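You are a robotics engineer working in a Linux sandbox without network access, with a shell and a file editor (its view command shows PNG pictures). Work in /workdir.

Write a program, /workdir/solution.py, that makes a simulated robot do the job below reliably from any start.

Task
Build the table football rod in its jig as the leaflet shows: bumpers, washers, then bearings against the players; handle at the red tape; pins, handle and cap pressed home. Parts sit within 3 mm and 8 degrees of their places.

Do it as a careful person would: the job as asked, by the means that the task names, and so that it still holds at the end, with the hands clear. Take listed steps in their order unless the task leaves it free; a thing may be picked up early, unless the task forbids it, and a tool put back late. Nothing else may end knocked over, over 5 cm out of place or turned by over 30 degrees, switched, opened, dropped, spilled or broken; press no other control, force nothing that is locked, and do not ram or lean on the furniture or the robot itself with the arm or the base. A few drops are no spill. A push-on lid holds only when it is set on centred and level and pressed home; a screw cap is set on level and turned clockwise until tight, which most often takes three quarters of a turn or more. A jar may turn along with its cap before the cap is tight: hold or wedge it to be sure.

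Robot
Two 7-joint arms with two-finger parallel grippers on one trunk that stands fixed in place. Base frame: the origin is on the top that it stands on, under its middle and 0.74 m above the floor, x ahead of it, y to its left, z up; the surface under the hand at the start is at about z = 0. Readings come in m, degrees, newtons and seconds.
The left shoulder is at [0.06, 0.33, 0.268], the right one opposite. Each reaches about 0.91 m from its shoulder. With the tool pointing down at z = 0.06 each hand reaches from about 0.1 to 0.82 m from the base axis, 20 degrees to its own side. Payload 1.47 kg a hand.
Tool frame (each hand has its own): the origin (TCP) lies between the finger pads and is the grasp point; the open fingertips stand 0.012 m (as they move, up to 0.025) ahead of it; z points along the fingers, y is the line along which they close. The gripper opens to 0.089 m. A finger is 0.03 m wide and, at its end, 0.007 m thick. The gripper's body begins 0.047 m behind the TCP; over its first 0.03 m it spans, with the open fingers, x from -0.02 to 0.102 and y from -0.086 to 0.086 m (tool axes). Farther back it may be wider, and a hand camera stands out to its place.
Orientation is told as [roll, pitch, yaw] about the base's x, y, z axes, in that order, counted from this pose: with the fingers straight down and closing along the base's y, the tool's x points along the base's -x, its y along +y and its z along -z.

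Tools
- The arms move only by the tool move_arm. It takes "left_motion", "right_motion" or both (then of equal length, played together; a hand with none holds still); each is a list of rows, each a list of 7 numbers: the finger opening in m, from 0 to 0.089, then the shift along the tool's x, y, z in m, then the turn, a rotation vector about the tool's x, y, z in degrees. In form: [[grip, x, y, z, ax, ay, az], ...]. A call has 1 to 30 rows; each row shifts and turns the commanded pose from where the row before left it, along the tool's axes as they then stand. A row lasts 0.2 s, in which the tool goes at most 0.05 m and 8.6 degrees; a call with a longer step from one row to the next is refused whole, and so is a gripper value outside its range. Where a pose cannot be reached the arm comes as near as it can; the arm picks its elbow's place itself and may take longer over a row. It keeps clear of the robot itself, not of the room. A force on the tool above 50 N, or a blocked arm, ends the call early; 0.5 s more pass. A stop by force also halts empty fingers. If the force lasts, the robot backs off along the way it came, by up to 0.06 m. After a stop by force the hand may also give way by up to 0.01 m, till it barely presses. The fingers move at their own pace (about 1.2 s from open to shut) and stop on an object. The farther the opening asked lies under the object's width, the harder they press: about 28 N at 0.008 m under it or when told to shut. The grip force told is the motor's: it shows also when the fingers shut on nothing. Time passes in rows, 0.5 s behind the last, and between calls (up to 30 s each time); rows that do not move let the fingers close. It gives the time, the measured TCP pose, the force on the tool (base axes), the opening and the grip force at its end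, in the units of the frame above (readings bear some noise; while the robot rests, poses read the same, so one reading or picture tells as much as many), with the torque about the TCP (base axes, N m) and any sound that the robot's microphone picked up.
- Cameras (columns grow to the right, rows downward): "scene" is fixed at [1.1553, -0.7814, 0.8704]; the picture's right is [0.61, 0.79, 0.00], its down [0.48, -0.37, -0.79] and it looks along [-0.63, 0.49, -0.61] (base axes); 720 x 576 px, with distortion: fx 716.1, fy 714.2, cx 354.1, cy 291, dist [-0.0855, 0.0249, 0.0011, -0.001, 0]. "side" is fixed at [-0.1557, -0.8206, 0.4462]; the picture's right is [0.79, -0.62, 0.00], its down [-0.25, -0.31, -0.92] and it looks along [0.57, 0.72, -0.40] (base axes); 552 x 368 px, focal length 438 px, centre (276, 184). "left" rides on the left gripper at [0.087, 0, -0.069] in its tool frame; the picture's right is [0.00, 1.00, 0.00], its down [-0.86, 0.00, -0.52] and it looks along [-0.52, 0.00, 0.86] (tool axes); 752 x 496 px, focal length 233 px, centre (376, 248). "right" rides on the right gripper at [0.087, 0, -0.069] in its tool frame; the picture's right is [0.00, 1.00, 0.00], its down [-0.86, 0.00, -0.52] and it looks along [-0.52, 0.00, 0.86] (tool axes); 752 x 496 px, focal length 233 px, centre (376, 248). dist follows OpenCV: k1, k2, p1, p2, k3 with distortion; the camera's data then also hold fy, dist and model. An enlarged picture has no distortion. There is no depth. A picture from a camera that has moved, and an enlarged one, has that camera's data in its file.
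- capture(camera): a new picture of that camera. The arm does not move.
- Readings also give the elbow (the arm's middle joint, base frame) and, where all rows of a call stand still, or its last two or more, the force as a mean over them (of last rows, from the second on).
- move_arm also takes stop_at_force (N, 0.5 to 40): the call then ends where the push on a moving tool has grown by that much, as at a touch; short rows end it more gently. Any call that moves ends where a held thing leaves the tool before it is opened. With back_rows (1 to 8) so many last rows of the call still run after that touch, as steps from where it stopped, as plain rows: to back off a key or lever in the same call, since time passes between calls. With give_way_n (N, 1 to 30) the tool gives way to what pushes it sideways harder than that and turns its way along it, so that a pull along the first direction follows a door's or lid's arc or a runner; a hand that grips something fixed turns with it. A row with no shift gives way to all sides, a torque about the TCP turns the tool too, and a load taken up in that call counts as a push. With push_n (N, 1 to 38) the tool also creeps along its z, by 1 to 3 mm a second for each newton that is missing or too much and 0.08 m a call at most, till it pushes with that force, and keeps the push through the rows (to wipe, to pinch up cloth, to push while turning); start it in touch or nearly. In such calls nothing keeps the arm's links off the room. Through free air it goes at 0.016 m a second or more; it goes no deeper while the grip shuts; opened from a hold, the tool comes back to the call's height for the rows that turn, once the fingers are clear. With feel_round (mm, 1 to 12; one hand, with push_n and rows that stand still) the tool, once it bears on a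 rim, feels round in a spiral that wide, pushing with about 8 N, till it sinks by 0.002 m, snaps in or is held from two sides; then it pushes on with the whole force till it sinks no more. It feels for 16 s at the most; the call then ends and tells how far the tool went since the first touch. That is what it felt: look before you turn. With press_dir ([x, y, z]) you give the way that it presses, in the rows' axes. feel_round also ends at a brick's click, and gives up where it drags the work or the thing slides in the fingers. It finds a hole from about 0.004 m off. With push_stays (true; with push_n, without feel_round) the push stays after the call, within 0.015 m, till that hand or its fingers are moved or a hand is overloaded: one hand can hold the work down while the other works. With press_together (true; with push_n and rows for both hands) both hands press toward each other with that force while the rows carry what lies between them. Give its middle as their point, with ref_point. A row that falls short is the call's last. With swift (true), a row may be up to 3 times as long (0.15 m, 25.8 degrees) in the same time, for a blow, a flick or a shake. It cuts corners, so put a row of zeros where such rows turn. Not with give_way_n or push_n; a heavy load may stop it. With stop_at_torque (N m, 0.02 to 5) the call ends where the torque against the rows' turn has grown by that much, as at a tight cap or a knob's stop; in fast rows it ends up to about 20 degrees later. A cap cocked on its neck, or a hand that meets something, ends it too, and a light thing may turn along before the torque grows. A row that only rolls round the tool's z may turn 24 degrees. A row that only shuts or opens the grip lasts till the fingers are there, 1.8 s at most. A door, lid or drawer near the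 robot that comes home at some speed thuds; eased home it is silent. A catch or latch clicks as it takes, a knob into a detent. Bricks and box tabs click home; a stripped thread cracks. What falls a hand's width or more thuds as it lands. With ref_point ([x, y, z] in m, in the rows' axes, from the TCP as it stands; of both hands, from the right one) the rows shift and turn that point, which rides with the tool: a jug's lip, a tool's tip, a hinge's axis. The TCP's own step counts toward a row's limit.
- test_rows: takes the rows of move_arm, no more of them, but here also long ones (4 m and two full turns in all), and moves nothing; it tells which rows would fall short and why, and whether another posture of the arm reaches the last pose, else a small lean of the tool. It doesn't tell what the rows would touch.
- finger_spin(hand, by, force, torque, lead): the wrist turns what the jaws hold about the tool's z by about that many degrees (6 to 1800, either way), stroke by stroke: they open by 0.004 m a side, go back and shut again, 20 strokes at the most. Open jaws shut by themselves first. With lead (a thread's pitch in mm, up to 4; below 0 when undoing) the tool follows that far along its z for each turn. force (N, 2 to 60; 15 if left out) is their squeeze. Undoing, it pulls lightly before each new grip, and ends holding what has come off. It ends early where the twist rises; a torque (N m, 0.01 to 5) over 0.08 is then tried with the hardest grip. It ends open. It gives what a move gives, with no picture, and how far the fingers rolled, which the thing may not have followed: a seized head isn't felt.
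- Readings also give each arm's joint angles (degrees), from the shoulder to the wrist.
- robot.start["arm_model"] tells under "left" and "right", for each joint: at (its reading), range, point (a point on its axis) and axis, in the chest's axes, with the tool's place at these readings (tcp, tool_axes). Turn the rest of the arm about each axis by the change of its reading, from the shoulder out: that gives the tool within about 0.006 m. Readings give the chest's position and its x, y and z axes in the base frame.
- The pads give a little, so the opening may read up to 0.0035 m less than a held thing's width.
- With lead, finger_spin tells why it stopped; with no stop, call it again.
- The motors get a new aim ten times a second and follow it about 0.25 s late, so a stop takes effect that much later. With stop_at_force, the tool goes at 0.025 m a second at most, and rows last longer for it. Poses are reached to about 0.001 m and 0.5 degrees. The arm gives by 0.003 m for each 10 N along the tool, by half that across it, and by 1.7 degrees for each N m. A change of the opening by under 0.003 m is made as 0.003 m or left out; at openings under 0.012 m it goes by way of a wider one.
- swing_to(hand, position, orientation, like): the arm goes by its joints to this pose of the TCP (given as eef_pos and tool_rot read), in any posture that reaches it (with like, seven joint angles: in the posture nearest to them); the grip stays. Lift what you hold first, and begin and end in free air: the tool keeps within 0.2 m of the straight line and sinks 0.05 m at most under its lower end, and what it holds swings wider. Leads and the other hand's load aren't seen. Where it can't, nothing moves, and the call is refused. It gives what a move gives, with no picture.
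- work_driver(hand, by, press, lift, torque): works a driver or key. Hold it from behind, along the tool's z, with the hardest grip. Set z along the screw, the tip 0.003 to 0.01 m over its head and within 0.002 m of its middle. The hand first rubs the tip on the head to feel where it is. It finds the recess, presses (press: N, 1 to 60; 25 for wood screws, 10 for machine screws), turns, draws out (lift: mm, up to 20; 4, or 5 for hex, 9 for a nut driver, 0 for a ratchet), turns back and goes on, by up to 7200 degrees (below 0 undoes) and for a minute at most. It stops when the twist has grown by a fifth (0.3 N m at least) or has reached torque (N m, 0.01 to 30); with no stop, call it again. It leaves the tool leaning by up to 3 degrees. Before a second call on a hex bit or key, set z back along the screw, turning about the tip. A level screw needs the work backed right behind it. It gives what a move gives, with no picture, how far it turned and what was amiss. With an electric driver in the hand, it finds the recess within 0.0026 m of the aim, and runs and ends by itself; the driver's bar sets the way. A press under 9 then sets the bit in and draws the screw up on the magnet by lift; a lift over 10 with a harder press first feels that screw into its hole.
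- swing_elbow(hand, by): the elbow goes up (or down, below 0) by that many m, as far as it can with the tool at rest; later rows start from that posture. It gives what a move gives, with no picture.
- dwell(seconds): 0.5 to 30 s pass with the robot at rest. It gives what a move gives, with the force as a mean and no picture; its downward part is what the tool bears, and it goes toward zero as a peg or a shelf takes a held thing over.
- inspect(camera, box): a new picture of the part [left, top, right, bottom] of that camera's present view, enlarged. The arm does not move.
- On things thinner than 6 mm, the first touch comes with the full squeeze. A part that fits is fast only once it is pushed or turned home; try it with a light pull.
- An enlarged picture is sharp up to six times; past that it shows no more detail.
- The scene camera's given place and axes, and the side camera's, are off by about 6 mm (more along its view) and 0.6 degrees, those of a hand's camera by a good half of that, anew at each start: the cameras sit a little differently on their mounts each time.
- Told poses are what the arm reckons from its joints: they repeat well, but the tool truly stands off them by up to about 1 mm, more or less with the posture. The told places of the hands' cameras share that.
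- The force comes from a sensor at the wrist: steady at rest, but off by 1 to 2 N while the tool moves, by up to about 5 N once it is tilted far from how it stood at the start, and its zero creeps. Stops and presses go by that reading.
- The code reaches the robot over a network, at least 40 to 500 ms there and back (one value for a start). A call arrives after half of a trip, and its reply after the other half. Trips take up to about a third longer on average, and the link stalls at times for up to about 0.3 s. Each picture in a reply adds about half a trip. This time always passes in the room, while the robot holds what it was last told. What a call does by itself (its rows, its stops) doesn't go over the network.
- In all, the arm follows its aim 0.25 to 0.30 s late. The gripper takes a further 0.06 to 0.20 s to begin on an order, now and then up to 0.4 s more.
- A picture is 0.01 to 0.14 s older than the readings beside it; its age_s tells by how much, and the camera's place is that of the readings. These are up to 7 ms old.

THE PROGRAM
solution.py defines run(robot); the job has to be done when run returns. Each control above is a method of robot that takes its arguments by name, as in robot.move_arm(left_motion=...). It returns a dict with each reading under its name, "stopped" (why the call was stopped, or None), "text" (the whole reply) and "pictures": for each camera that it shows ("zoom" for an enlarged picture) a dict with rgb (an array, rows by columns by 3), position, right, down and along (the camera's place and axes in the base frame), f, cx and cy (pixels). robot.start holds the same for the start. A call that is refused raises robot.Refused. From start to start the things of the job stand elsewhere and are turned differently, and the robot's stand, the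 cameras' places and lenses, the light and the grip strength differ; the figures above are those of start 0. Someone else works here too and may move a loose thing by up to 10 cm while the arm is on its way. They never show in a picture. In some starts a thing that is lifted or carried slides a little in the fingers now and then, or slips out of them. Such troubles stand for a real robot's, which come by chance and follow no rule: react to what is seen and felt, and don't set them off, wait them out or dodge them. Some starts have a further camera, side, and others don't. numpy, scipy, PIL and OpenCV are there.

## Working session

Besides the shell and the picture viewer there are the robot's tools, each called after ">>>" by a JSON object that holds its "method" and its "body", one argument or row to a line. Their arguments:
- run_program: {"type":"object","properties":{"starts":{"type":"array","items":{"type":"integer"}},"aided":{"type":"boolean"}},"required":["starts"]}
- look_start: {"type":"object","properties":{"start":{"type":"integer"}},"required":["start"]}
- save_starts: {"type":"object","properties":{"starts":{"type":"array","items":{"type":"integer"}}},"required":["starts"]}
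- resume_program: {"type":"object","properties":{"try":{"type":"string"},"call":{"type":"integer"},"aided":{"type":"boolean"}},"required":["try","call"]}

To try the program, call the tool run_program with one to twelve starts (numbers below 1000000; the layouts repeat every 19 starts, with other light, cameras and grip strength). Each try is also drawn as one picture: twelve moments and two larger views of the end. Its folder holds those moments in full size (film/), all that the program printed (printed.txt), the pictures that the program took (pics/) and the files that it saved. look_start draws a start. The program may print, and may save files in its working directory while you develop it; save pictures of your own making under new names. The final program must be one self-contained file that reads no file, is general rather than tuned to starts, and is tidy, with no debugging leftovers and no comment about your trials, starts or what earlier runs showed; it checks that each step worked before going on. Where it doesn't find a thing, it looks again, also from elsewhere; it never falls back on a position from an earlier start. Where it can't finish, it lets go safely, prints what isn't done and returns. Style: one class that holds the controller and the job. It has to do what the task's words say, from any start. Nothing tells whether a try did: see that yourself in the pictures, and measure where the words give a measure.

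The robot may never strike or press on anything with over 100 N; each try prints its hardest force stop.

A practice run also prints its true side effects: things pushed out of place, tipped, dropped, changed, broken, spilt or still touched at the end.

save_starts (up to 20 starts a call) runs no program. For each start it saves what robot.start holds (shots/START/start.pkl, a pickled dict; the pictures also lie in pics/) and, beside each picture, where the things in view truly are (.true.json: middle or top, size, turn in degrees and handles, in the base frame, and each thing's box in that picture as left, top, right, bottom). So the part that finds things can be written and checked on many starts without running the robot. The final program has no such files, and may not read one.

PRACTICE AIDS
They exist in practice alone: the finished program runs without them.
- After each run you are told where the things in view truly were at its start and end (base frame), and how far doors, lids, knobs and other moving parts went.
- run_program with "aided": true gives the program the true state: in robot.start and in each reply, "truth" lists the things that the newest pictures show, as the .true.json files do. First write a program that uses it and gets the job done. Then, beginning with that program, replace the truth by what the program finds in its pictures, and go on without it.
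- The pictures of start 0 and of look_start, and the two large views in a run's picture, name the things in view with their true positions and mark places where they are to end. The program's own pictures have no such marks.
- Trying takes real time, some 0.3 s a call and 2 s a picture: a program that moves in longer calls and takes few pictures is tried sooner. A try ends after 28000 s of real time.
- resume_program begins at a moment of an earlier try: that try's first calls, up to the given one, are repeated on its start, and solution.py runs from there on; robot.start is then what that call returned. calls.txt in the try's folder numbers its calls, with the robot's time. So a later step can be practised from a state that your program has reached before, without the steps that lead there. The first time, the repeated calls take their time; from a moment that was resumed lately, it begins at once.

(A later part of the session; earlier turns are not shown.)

View /workdir/pics/m0.png

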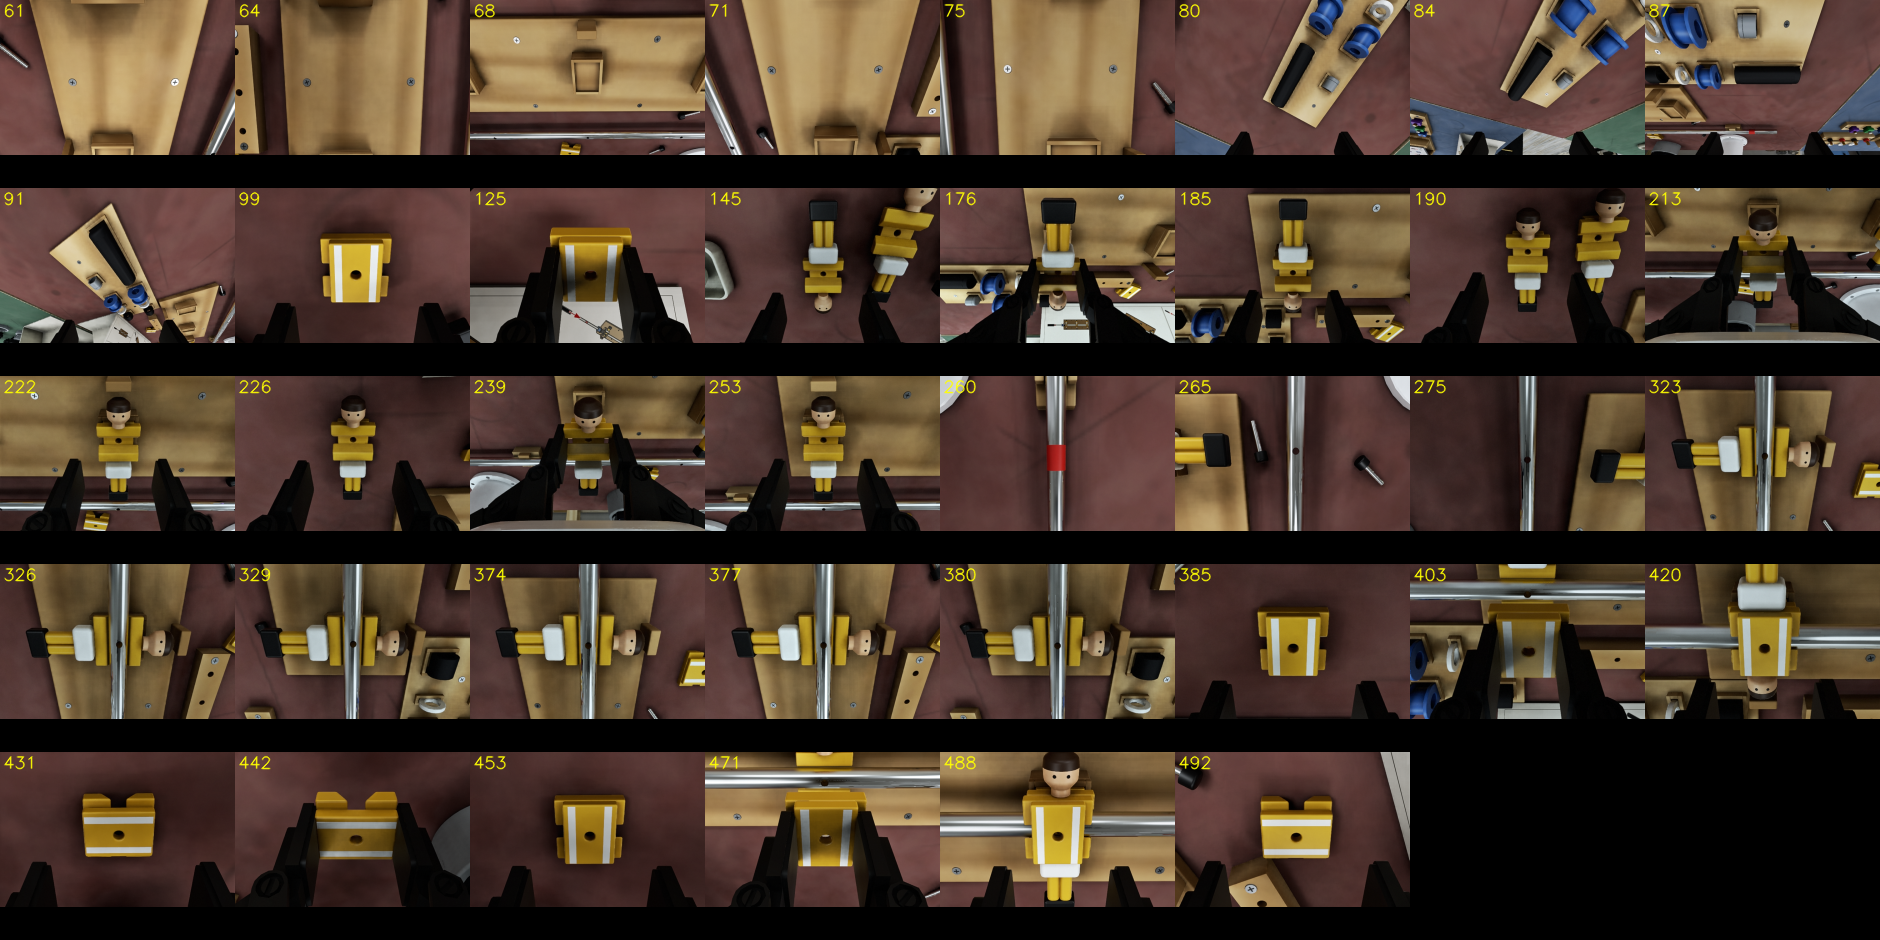

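```bash
cd /workdir && grep -H -B2 -A2 "feel_round" runs/0[4-8][0-9]_*/log.txt | cut -c1-330 | sed 's/play<//; s/<logged<insist//; s/runs\///' | head -70; grep -c "" /dev/null; grep -H "STOP" runs/0[5-8][0-9]_*/log.txt | grep -v stop_at_force | cut -c1-300 | head -20
```

```text
050_start202/log.txt-116 177s move_all<move<shift<feel_down {'stop_at_force': 3.0} L p[310.6, -71.0, 62.2] r[0.1, 0.2, 179.7] F[0.3, 0.4, -0.7] w39.9/27  STOP stopped in row 5 (left hand): the force on the tool changed by as much as was asked; the commanded pose now lies on the row's line, as far along as th 
050_start202/log.txt-   above 5.0
050_start202/log.txt:117 184s fit_player<insist {'push_n': 6.0, 'feel_round': 4.0} L p[309.4, -69.7, 57.7] r[0.5, 0.6, -179.8] F[0.9, -0.5, 0.7] w39.9/28  STOP stopped in row 2 (left hand): it sank and bears again, or is held from two sides; the commanded pose is now the measured one 
050_start202/log.txt-118 185s set_grip<release<fit_player<logged  L p[309.4, -69.6, 57.6] r[0.5, 0.6, -179.8] F[0.2, -0.1, 0.1] w52.0/0   
050_start202/log.txt-119 186s move_all<move<shift<release  L p[310.1, -70.3, 72.3] r[0.5, 0.7, -179.8] F[0.2, -0.1, -0.1] w52.0/0   
--
050_start213/log.txt-131 212s move_all<move<shift<feel_down {'stop_at_force': 3.0} L p[311.4, 29.8, 61.8] r[0.1, -0.1, 0.3] F[-0.3, 0.3, -0.2] w40.0/21  STOP stopped in row 5 (left hand): the force on the tool changed by as much as was asked; the commanded pose now lies on the row's line, as far along as th 
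050_start213/log.txt-   above 4.3
050_start213/log.txt:132 230s fit_player<insist {'push_n': 6.0, 'feel_round': 4.0} L p[310.4, 30.8, 57.6] r[-1.1, 0.2, 0.0] F[-0.1, -9.3, 3.0] w40.0/21   the left tool went since the first touch: [-0.001, 0.0015, 0.0002]
050_start213/log.txt-133 232s set_grip<release<fit_player<logged  L p[310.3, 30.7, 57.7] r[-1.1, 0.2, 0.0] F[0.2, 0.5, -0.1] w52.2/0   
050_start213/log.txt-134 233s move_all<move<shift<release  L p[308.8, 37.6, 67.9] r[-0.5, 0.3, 0.1] F[0.0, -0.1, 0.0] w52.2/0   
--
052_start215/log.txt-126 199s move_all<move<shift<feel_down {'stop_at_force': 3.0} L p[311.0, -20.6, 62.5] r[0.0, 0.1, -179.8] F[0.0, 0.1, 0.8] w40.0/25  STOP stopped in row 6 (left hand): the force on the tool changed by as much as was asked; the commanded pose now lies on the row's line, as far along as th 
052_start215/log.txt-   above 4.4
052_start215/log.txt:127 208s fit_player<insist {'push_n': 6.0, 'feel_round': 4.0} L p[309.3, -19.1, 57.8] r[0.7, 0.1, -179.8] F[-0.2, -0.6, 0.9] w40.0/24  STOP stopped in row 2 (left hand): it sank and bears again, or is held from two sides; the commanded pose is now the measured one 
052_start215/log.txt-128 210s set_grip<release<fit_player<logged  L p[309.3, -19.1, 57.7] r[0.7, 0.1, -179.8] F[0.0, 0.0, 0.1] w52.2/0   
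052_start215/log.txt-129 211s move_all<move<shift<release  L p[309.2, -19.3, 73.1] r[0.7, 0.2, -179.8] F[0.0, -0.1, 0.3] w52.2/0   
--
052_start215/log.txt-162 254s move_all<move<shift<feel_down {'stop_at_force': 3.0} L p[313.4, 149.6, 61.7] r[0.1, -0.2, -180.0] F[0.2, -0.1, 0.7] w40.0/25  STOP stopped in row 5 (left hand): the force on the tool changed by as much as was asked; the commanded pose now lies on the row's line, as far along as th 
052_start215/log.txt-   above 5.1
052_start215/log.txt:163 260s fit_player<insist {'push_n': 6.0, 'feel_round': 4.0} L p[313.0, 150.7, 61.5] r[0.6, 0.4, 179.9] F[-0.3, 0.1, 1.3] w40.0/24  STOP stopped in row 2 (left hand): it sank and bears again, or is held from two sides; the commanded pose is now the measured one 
052_start215/log.txt-164 261s set_grip<release<fit_player<logged  L p[313.2, 150.7, 61.4] r[0.7, 0.4, 179.9] F[0.0, 0.2, 0.3] w52.2/0   
052_start215/log.txt-165 262s move_all<move<shift<release  L p[313.2, 150.8, 75.8] r[0.7, 0.5, 179.9] F[0.0, -0.1, 0.1] w52.2/0   
--
054_start229/log.txt-162 220s move_all<move<shift<feel_down {'stop_at_force': 3.0} R p[310.0, -68.8, 61.9] r[0.0, 0.5, -180.0] F[-0.4, -0.2, 0.6] w40.0/28  STOP stopped in row 6 (right hand): the force on the tool changed by as much as was asked; the commanded pose now lies on the row's line, as far along as t 
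054_start229/log.txt-   above 4.3
054_start229/log.txt:163 230s fit_player<insist {'push_n': 6.0, 'feel_round': 3.0, 'press_dir': [-0.007010841120349409, -0.0004197950176432735, 0.9999753356352987]} R p[308.4, -69.4, 57.3] r[0.0, 0.0, 179.9] F[0.0, -0.3, 0.6] w40.0/28  STOP stopped in row 2 (right hand): it sank and bears again, or is hel
054_start229/log.txt-164 231s set_grip<release<fit_player<logged  R p[308.4, -69.2, 57.3] r[0.0, 0.1, 179.9] F[0.0, 0.0, -0.2] w51.9/0   
054_start229/log.txt-165 232s move_all<move<shift<release  R p[308.7, -69.2, 72.4] r[0.0, 0.1, 179.8] F[-0.1, -0.2, -0.5] w51.9/0   
--
054_start229/log.txt-196 266s move_all<move<shift<feel_down {'stop_at_force': 3.0} R p[310.9, 100.7, 62.8] r[0.2, 0.1, 0.5] F[0.4, -0.4, 0.4] w40.0/27  STOP stopped in row 5 (right hand): the force on the tool changed by as much as was asked; the commanded pose now lies on the row's line, as far along as t 
054_start229/log.txt-   above 5.4
054_start229/log.txt:197 276s fit_player<insist {'push_n': 6.0, 'feel_round': 3.0, 'press_dir': [-0.006427176962870123, -0.001660409638659055, 0.9999779669753327]} R p[310.2, 100.9, 57.9] r[-0.3, 0.1, -0.2] F[-0.3, 0.3, 0.8] w40.0/27  STOP stopped in row 2 (right hand): it sank and bears again, or is held
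054_start229/log.txt-198 277s set_grip<release<fit_player<logged  R p[310.3, 100.8, 57.8] r[-0.3, 0.1, -0.2] F[0.1, 0.3, 0.1] w51.9/0   
054_start229/log.txt-199 278s move_all<move<shift<release  R p[310.4, 100.9, 73.0] r[-0.2, 0.1, -0.2] F[0.1, -0.3, -0.1] w51.9/0   
--
054_start233/log.txt-176 265s move_all<move<shift<feel_down {'stop_at_force': 3.0} R p[311.7, -118.8, 62.4] r[0.1, 0.0, -0.3] F[0.2, -0.6, 1.1] w40.0/21  STOP stopped in row 5 (right hand): the force on the tool changed by as much as was asked; the commanded pose now lies on the row's line, as far along as t 
054_start233/log.txt-   above 5.0
054_start233/log.txt:177 272s fit_player<insist {'push_n': 6.0, 'feel_round': 3.0, 'press_dir': [-0.0010276654666784928, -0.001264262400162585, 0.9999986727712545]} R p[311.6, -120.8, 57.6] r[0.5, 0.0, 0.0] F[0.5, 0.3, 1.0] w40.0/21  STOP stopped in row 2 (right hand): it sank and bears again, or is held 
054_start233/log.txt-178 273s set_grip<release<fit_player<logged  R p[311.6, -120.8, 57.5] r[0.4, 0.0, 0.0] F[0.1, -0.3, 0.4] w52.0/0   
054_start233/log.txt-179 274s move_all<move<shift<release  R p[311.5, -120.7, 72.7] r[0.5, -0.1, 0.0] F[0.1, -0.5, 0.6] w52.0/0   
--
054_start233/log.txt-208 310s move_all<move<shift<feel_down {'stop_at_force': 3.0} R p[311.8, 51.4, 62.7] r[-0.2, 0.2, -0.1] F[0.4, -0.6, 1.4] w40.0/22  STOP stopped in row 6 (right hand): the force on the tool changed by as much as was asked; the commanded pose now lies on the row's line, as far along as t 
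054_start233/log.txt-   above 5.0
054_start233/log.txt:209 319s fit_player<insist {'push_n': 6.0, 'feel_round': 3.0, 'press_dir': [-0.004760386188535154, -0.0006903140199786164, 0.9999884310280236]} R p[311.7, 50.2, 57.9] r[-0.4, 0.3, 0.8] F[0.0, -1.1, 1.7] w40.0/22  STOP stopped in row 2 (right hand): it sank and bears again, or is held 
054_start233/log.txt-210 321s set_grip<release<fit_player<logged  R p[311.7, 50.2, 57.8] r[-0.4, 0.3, 0.8] F[0.3, -0.5, 0.8] w52.0/0   
054_start233/log.txt-211 322s move_all<move<shift<release  R p[311.4, 50.2, 72.8] r[-0.3, 0.3, 0.8] F[0.1, -0.8, 0.7] w52.0/0   
--
054_start237/log.txt-172 229s move_all<move<shift<feel_down {'stop_at_force': 3.0} L p[311.4, 99.2, 62.9] r[0.1, 0.1, 179.9] F[0.0, 0.2, 0.4] w40.2/22  STOP stopped in row 5 (left hand): the force on the tool changed by as much as was asked; the commanded pose now lies on the row's line, as far along as th 
054_start237/log.txt-   above 4.8
054_start237/log.txt:173 239s fit_player<insist {'push_n': 6.0, 'feel_round': 3.0, 'press_dir': [-0.002491662199470906, 0.0023326624587588244, 0.9999941751357043]} L p[310.7, 100.4, 58.1] r[0.9, -0.4, -179.6] F[-0.3, -0.1, 1.0] w40.2/22  STOP stopped in row 2 (left hand): it sank and bears again, or is he
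054_start237/log.txt-174 240s set_grip<release<fit_player<logged  L p[310.8, 100.5, 58.0] r[0.9, -0.4, -179.5] F[0.2, -0.1, -0.3] w51.9/0   
054_start237/log.txt-175 241s move_all<move<shift<release  L p[310.6, 100.6, 72.7] r[0.9, -0.4, -179.5] F[0.1, 0.3, -0.1] w51.9/0   
--
057_start267/log.txt-178 277s move_all<move<shift<feel_down {'stop_at_force': 3.0} L p[310.5, 99.3, 62.3] r[-0.1, 0.1, 0.0] F[-0.5, 0.2, 0.1] w40.0/22  STOP stopped in row 5 (left hand): the force on the tool changed by as much as was asked; the commanded pose now lies on the row's line, as far along as th 
057_start267/log.txt-   above 5.1
057_start267/log.txt:179 286s fit_player<insist {'push_n': 6.0, 'feel_round': 3.0, 'press_dir': [-0.0006416746320754449, 0.000791532110022015, 0.9999994808651576]} L p[309.7, 100.3, 57.3] r[0.2, 0.0, -0.1] F[-0.3, -0.2, 0.2] w40.0/22  STOP stopped in row 2 (left hand): it sank and bears again, or is held 
057_start267/log.txt-180 287s set_grip<release<fit_player<logged  L p[309.7, 100.4, 57.2] r[0.2, 0.0, -0.1] F[-0.5, 0.2, -0.2] w52.1/0   
057_start267/log.txt-181 288s move_all<move<shift<release  L p[309.8, 100.3, 72.4] r[0.1, 0.0, -0.1] F[-0.5, 0.3, -0.4] w52.1/0   
--
057_start269/log.txt-179 280s move_all<move<shift<feel_down {'stop_at_force': 3.0} L p[311.2, 99.9, 62.5] r[0.3, 1.1, 0.1] F[-0.2, 0.6, -0.2] w40.0/20  STOP stopped in row 5 (left hand): the force on the tool changed by as much as was asked; the commanded pose now lies on the row's line, as far along as th 
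057_start269/log.txt-   above 4.6
057_start269/log.txt:180 298s fit_player<insist {'push_n': 6.0, 'feel_round': 3.0, 'press_dir': [-0.014933595209629795, -0.0005000336166541225, 0.9998883626187964]} L p[310.2, 100.3, 58.4] r[-0.5, 1.1, 0.4] F[-1.4, -0.3, 6.8] w40.0/20   the left tool went since the first touch: [-0.0011, 0.0012, 0.0]
057_start269/log.txt-181 300s set_grip<release<fit_player<logged  L p[310.1, 100.4, 58.4] r[-0.5, 1.1, 0.4] F[-0.2, 0.5, 0.4] w52.1/0   
057_start269/log.txt-182 301s move_all<move<shift<release  L p[309.8, 102.1, 70.6] r[-0.5, 1.1, 0.4] F[-0.3, 0.3, 0.0] w52.1/0   
--
057_start272/log.txt-220 304s move_all<move<shift<feel_down {'stop_at_force': 3.0} L p[311.4, -19.8, 62.6] r[0.0, -0.1, 180.0] F[0.1, 0.0, -0.3] w40.0/22  STOP stopped in row 5 (left hand): the force on the tool changed by as much as was asked; the commanded pose now lies on the row's line, as far along as th 
057_start272/log.txt-   above 4.8
057_start272/log.txt:221 321s fit_player<insist {'push_n': 6.0, 'feel_round': 3.0, 'press_dir': [-0.0013523950751156936, 9.430449456798998e-05, 0.9999990810666894]} L p[311.5, -18.4, 58.0] r[0.5, -0.2, -179.7] F[-0.1, -0.1, 5.6] w40.0/21   the left tool went since the first touch: [0.0, 0.0012, 0.0]
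057_start272/log.txt-222 323s set_grip<release<fit_player<logged  L p[311.4, -18.3, 58.0] r[0.5, -0.1, -179.7] F[0.4, 0.2, -0.3] w52.1/0   
0
runs/050_start202/log.txt:117 184s play<fit_player<logged<insist<insist {'push_n': 6.0, 'feel_round': 4.0} L p[309.4, -69.7, 57.7] r[0.5, 0.6, -179.8] F[0.9, -0.5, 0.7] w39.9/28  STOP stopped in row 2 (left hand): it sank and bears again, or is held from two sides; the commanded pose is now the meas
runs/050_start204/log.txt:488 646s play<move_all<move<shift<pick  L p[139.8, 0.0, 84.0] r[0.2, -0.1, -179.5] F[-0.8, -0.1, -0.5] w22.0/0  STOP stopped in row 2 (left hand): the held thing left the tool; the commanded pose is now the measured one 
runs/052_start204/log.txt:197 274s swing<travel<put_down<clear_line<logged  R p[478.7, -202.2, 107.6] r[0.1, -0.5, 117.3] F[-0.1, 2.0, -0.2] w4.4/0 q[13, 4, 4, 133, 0, 42, 79] STOP stopped (right hand): the held thing left the tool; the commanded pose is now the measured one 
runs/052_start204/log.txt:648 876s play<move_all<move<shift<pick  L p[438.9, -14.4, 77.3] r[0.1, -7.8, 88.0] F[-0.7, -0.5, 0.1] w3.6/0  STOP stopped in row 2 (left hand): the held thing left the tool; the commanded pose is now the measured one 
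runs/052_start211/log.txt:640 990s play<move_all<move<settle<bring  L p[227.3, -343.0, 30.7] r[-0.1, -2.6, -127.1] F[-0.4, -4.0, -2.3] w11.5/21  STOP stopped in row 3 (left hand): the force on the tool passed its limit at 54 N (the readings are from after the stop); the commanded pose is now the mea
runs/052_start215/log.txt:127 208s play<fit_player<logged<insist<insist {'push_n': 6.0, 'feel_round': 4.0} L p[309.3, -19.1, 57.8] r[0.7, 0.1, -179.8] F[-0.2, -0.6, 0.9] w40.0/24  STOP stopped in row 2 (left hand): it sank and bears again, or is held from two sides; the commanded pose is now the mea
runs/052_start215/log.txt:163 260s play<fit_player<logged<insist<insist {'push_n': 6.0, 'feel_round': 4.0} L p[313.0, 150.7, 61.5] r[0.6, 0.4, 179.9] F[-0.3, 0.1, 1.3] w40.0/24  STOP stopped in row 2 (left hand): it sank and bears again, or is held from two sides; the commanded pose is now the measu
runs/052_start215/log.txt:256 398s swing<travel<put_down<clear_line<logged  R p[413.8, 92.1, 124.0] r[0.1, 0.1, -67.8] F[0.4, -0.2, -0.6] w21.8/0 q[50, 22, 0, 106, 0, 52, -62] STOP stopped (right hand): the held thing left the tool; the commanded pose is now the measured one heard: thud
runs/054_start229/log.txt:163 230s play<fit_player<logged<insist<insist {'push_n': 6.0, 'feel_round': 3.0, 'press_dir': [-0.007010841120349409, -0.0004197950176432735, 0.9999753356352987]} R p[308.4, -69.4, 57.3] r[0.0, 0.0, 179.9] F[0.0, -0.3, 0.6] w40.0/28  STOP stopped in row 2 (right hand): it s
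runs/054_start229/log.txt:197 276s play<fit_player<logged<insist<insist {'push_n': 6.0, 'feel_round': 3.0, 'press_dir': [-0.006427176962870123, -0.001660409638659055, 0.9999779669753327]} R p[310.2, 100.9, 57.9] r[-0.3, 0.1, -0.2] F[-0.3, 0.3, 0.8] w40.0/27  STOP stopped in row 2 (right hand): it sa
runs/054_start233/log.txt:177 272s play<fit_player<logged<insist<insist {'push_n': 6.0, 'feel_round': 3.0, 'press_dir': [-0.0010276654666784928, -0.001264262400162585, 0.9999986727712545]} R p[311.6, -120.8, 57.6] r[0.5, 0.0, 0.0] F[0.5, 0.3, 1.0] w40.0/21  STOP stopped in row 2 (right hand): it san
runs/054_start233/log.txt:209 319s play<fit_player<logged<insist<insist {'push_n': 6.0, 'feel_round': 3.0, 'press_dir': [-0.004760386188535154, -0.0006903140199786164, 0.9999884310280236]} R p[311.7, 50.2, 57.9] r[-0.4, 0.3, 0.8] F[0.0, -1.1, 1.7] w40.0/22  STOP stopped in row 2 (right hand): it san
runs/054_start233/log.txt:616 880s play<set_grip<pick<fetch<set_pin  L p[217.3, -281.8, 36.7] r[0.1, -10.0, 174.7] F[0.6, 0.8, 2.6] w0.0/23  STOP stopped in row 1 (left hand): the held thing left the tool; the commanded pose is now the measured one 
runs/054_start237/log.txt:173 239s play<fit_player<logged<insist<insist {'push_n': 6.0, 'feel_round': 3.0, 'press_dir': [-0.002491662199470906, 0.0023326624587588244, 0.9999941751357043]} L p[310.7, 100.4, 58.1] r[0.9, -0.4, -179.6] F[-0.3, -0.1, 1.0] w40.2/22  STOP stopped in row 2 (left hand): it 
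runs/054_start237/log.txt:322 454s swing<travel<carry<fit_chest<logged  L p[317.2, -231.3, 128.8] r[-0.1, -0.1, 6.1] F[0.0, -0.1, -0.5] w21.8/0 q[65, 34, 1, 87, -1, 59, -108] STOP stopped (left hand): the held thing left the tool; the commanded pose is now the measured one 
runs/057_start267/log.txt:179 286s play<fit_player<logged<insist<insist {'push_n': 6.0, 'feel_round': 3.0, 'press_dir': [-0.0006416746320754449, 0.000791532110022015, 0.9999994808651576]} L p[309.7, 100.3, 57.3] r[0.2, 0.0, -0.1] F[-0.3, -0.2, 0.2] w40.0/22  STOP stopped in row 2 (left hand): it san
runs/057_start271/log.txt:221 333s swing<travel<carry<fit_player<logged  R p[316.0, 66.7, 110.9] r[0.2, -0.2, 0.5] F[0.2, 0.1, -0.2] w32.4/0 q[55, 10, 2, 126, -1, 44, -123] STOP stopped (right hand): the held thing left the tool; the commanded pose is now the measured one 
runs/057_start271/log.txt:807 1173s play<move_all<move<shift<pick  L p[75.4, -81.4, 46.9] r[0.0, -29.9, 146.3] F[1.3, -0.5, 0.3] w3.2/0  STOP stopped in row 1 (left hand): the held thing left the tool; the commanded pose is now the measured one 
runs/057_start275/log.txt:352 799s play<fit_player<logged<insist<insist {'push_n': 6.0, 'feel_round': 3.0, 'press_dir': [0.0030887583910979926, -0.0002896107594549727, 0.9999951878370256]} R p[311.1, -70.0, 57.1] r[0.2, 0.7, 0.5] F[0.9, 0.8, 0.4] w40.0/22  STOP stopped in row 2 (right hand): it sank
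runs/061_start287/log.txt:190 262s play<fit_player<logged<insist<insist {'push_n': 6.0, 'feel_round': 3.0, 'press_dir': [0.0052036676372993135, 0.0022521123324718115, 0.9999839247873747]} R p[310.6, -120.9, 57.4] r[-0.4, 0.3, -0.2] F[0.0, -0.3, 1.9] w40.0/27  STOP stopped in row 2 (right hand): it s
```

```bash
cd /workdir; ls; wc -l src/*.py; grep -n "def " src/f_job.py
```

```text
__pycache__
build.sh
c.sh
cal0_0.npy
cal0_1.npy
dev.py
dev_a.py
dev_collect.py
dev_d.py
dev_r.py
dev_t.py
e1.py
e2.py
e3.py
ed.py
final_a.py
kin.py
lg.sh
lib0.py
mont.py
off.py
pics
pv.py
runs
shots
solution.py
src
src_bak1
src_bak10
src_bak2
src_bak3
src_bak4
src_bak5
src_bak6
src_bak7
src_bak8
src_bak9
start0
t1.py
t10.py
t11.py
t12.py
t13.py
t14.py
t15.py
t16.py
t17.py
t18.py
t19.py
t2.py
t20.py
t21.py
t22.py
t23.py
t24.py
t25.py
t26.py
t27.py
t28.py
t29.py
t3.py
t30.py
t31.py
t32.py
t33.py
t34.py
t35.py
t36.py
t37.py
t38.py
t39.py
t4.py
t40.py
t41.py
t42.py
t43.py
t44.py
t45.py
t46.py
t47.py
t48.py
t49.py
t5.py
t50.py
t51.py
t52.py
t53.py
t6.py
t7.py
t8.py
t9.py
top.py
tr.py
v.py
vw.py
   158 src/a_head.py
   195 src/b_shapes.py
   313 src/b_sight.py
   400 src/c_motion.py
   304 src/d_vision.py
   356 src/e_handling.py
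   463 src/f_job.py
     4 src/z_run.py
  2193 total
4:    def station(self, index, height):
8:    def fitted_at(self, kind, index):
12:    def sits(self, hand, thing, goal):
20:    def fit_player(self, index):
38:    def groove_line(self, rod):
44:    def make_room(self):
60:    def clear_ends(self):
64:        def intrusion(point):
84:    def rod_ways(self, hand, rod, goal, pitches, rolls):
96:    def rod_grasps(self, rod, goal):
109:    def measure_rod(self, rod, points):
132:    def lay_rod(self):
166:    def hole(self, index):
174:    def goals(self, kind, index):
182:    def fit_chest(self, index):
205:    def set_pin(self, index):
214:        def depth():
238:    def press_pin(self, pin, force):
253:    def fit_pin(self, index):
271:    def on_rod(self, end, distance):
276:    def along_rod(self, end, pose):
279:    def thread(self, kind, end):
293:        def depth():
315:    def measure_end(self, view, rod):
321:    def push_home(self, things, ends, force):
357:    def centre_rod(self):
373:    def threaded(self, kind, end):
376:    def fit_pair(self, at_tape, opposite):
386:    def last_look(self):
410:    def steps(self):
420:    def insist(self, name, step, *arguments):
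440:    def let_go(self):
449:    def build(self):
```

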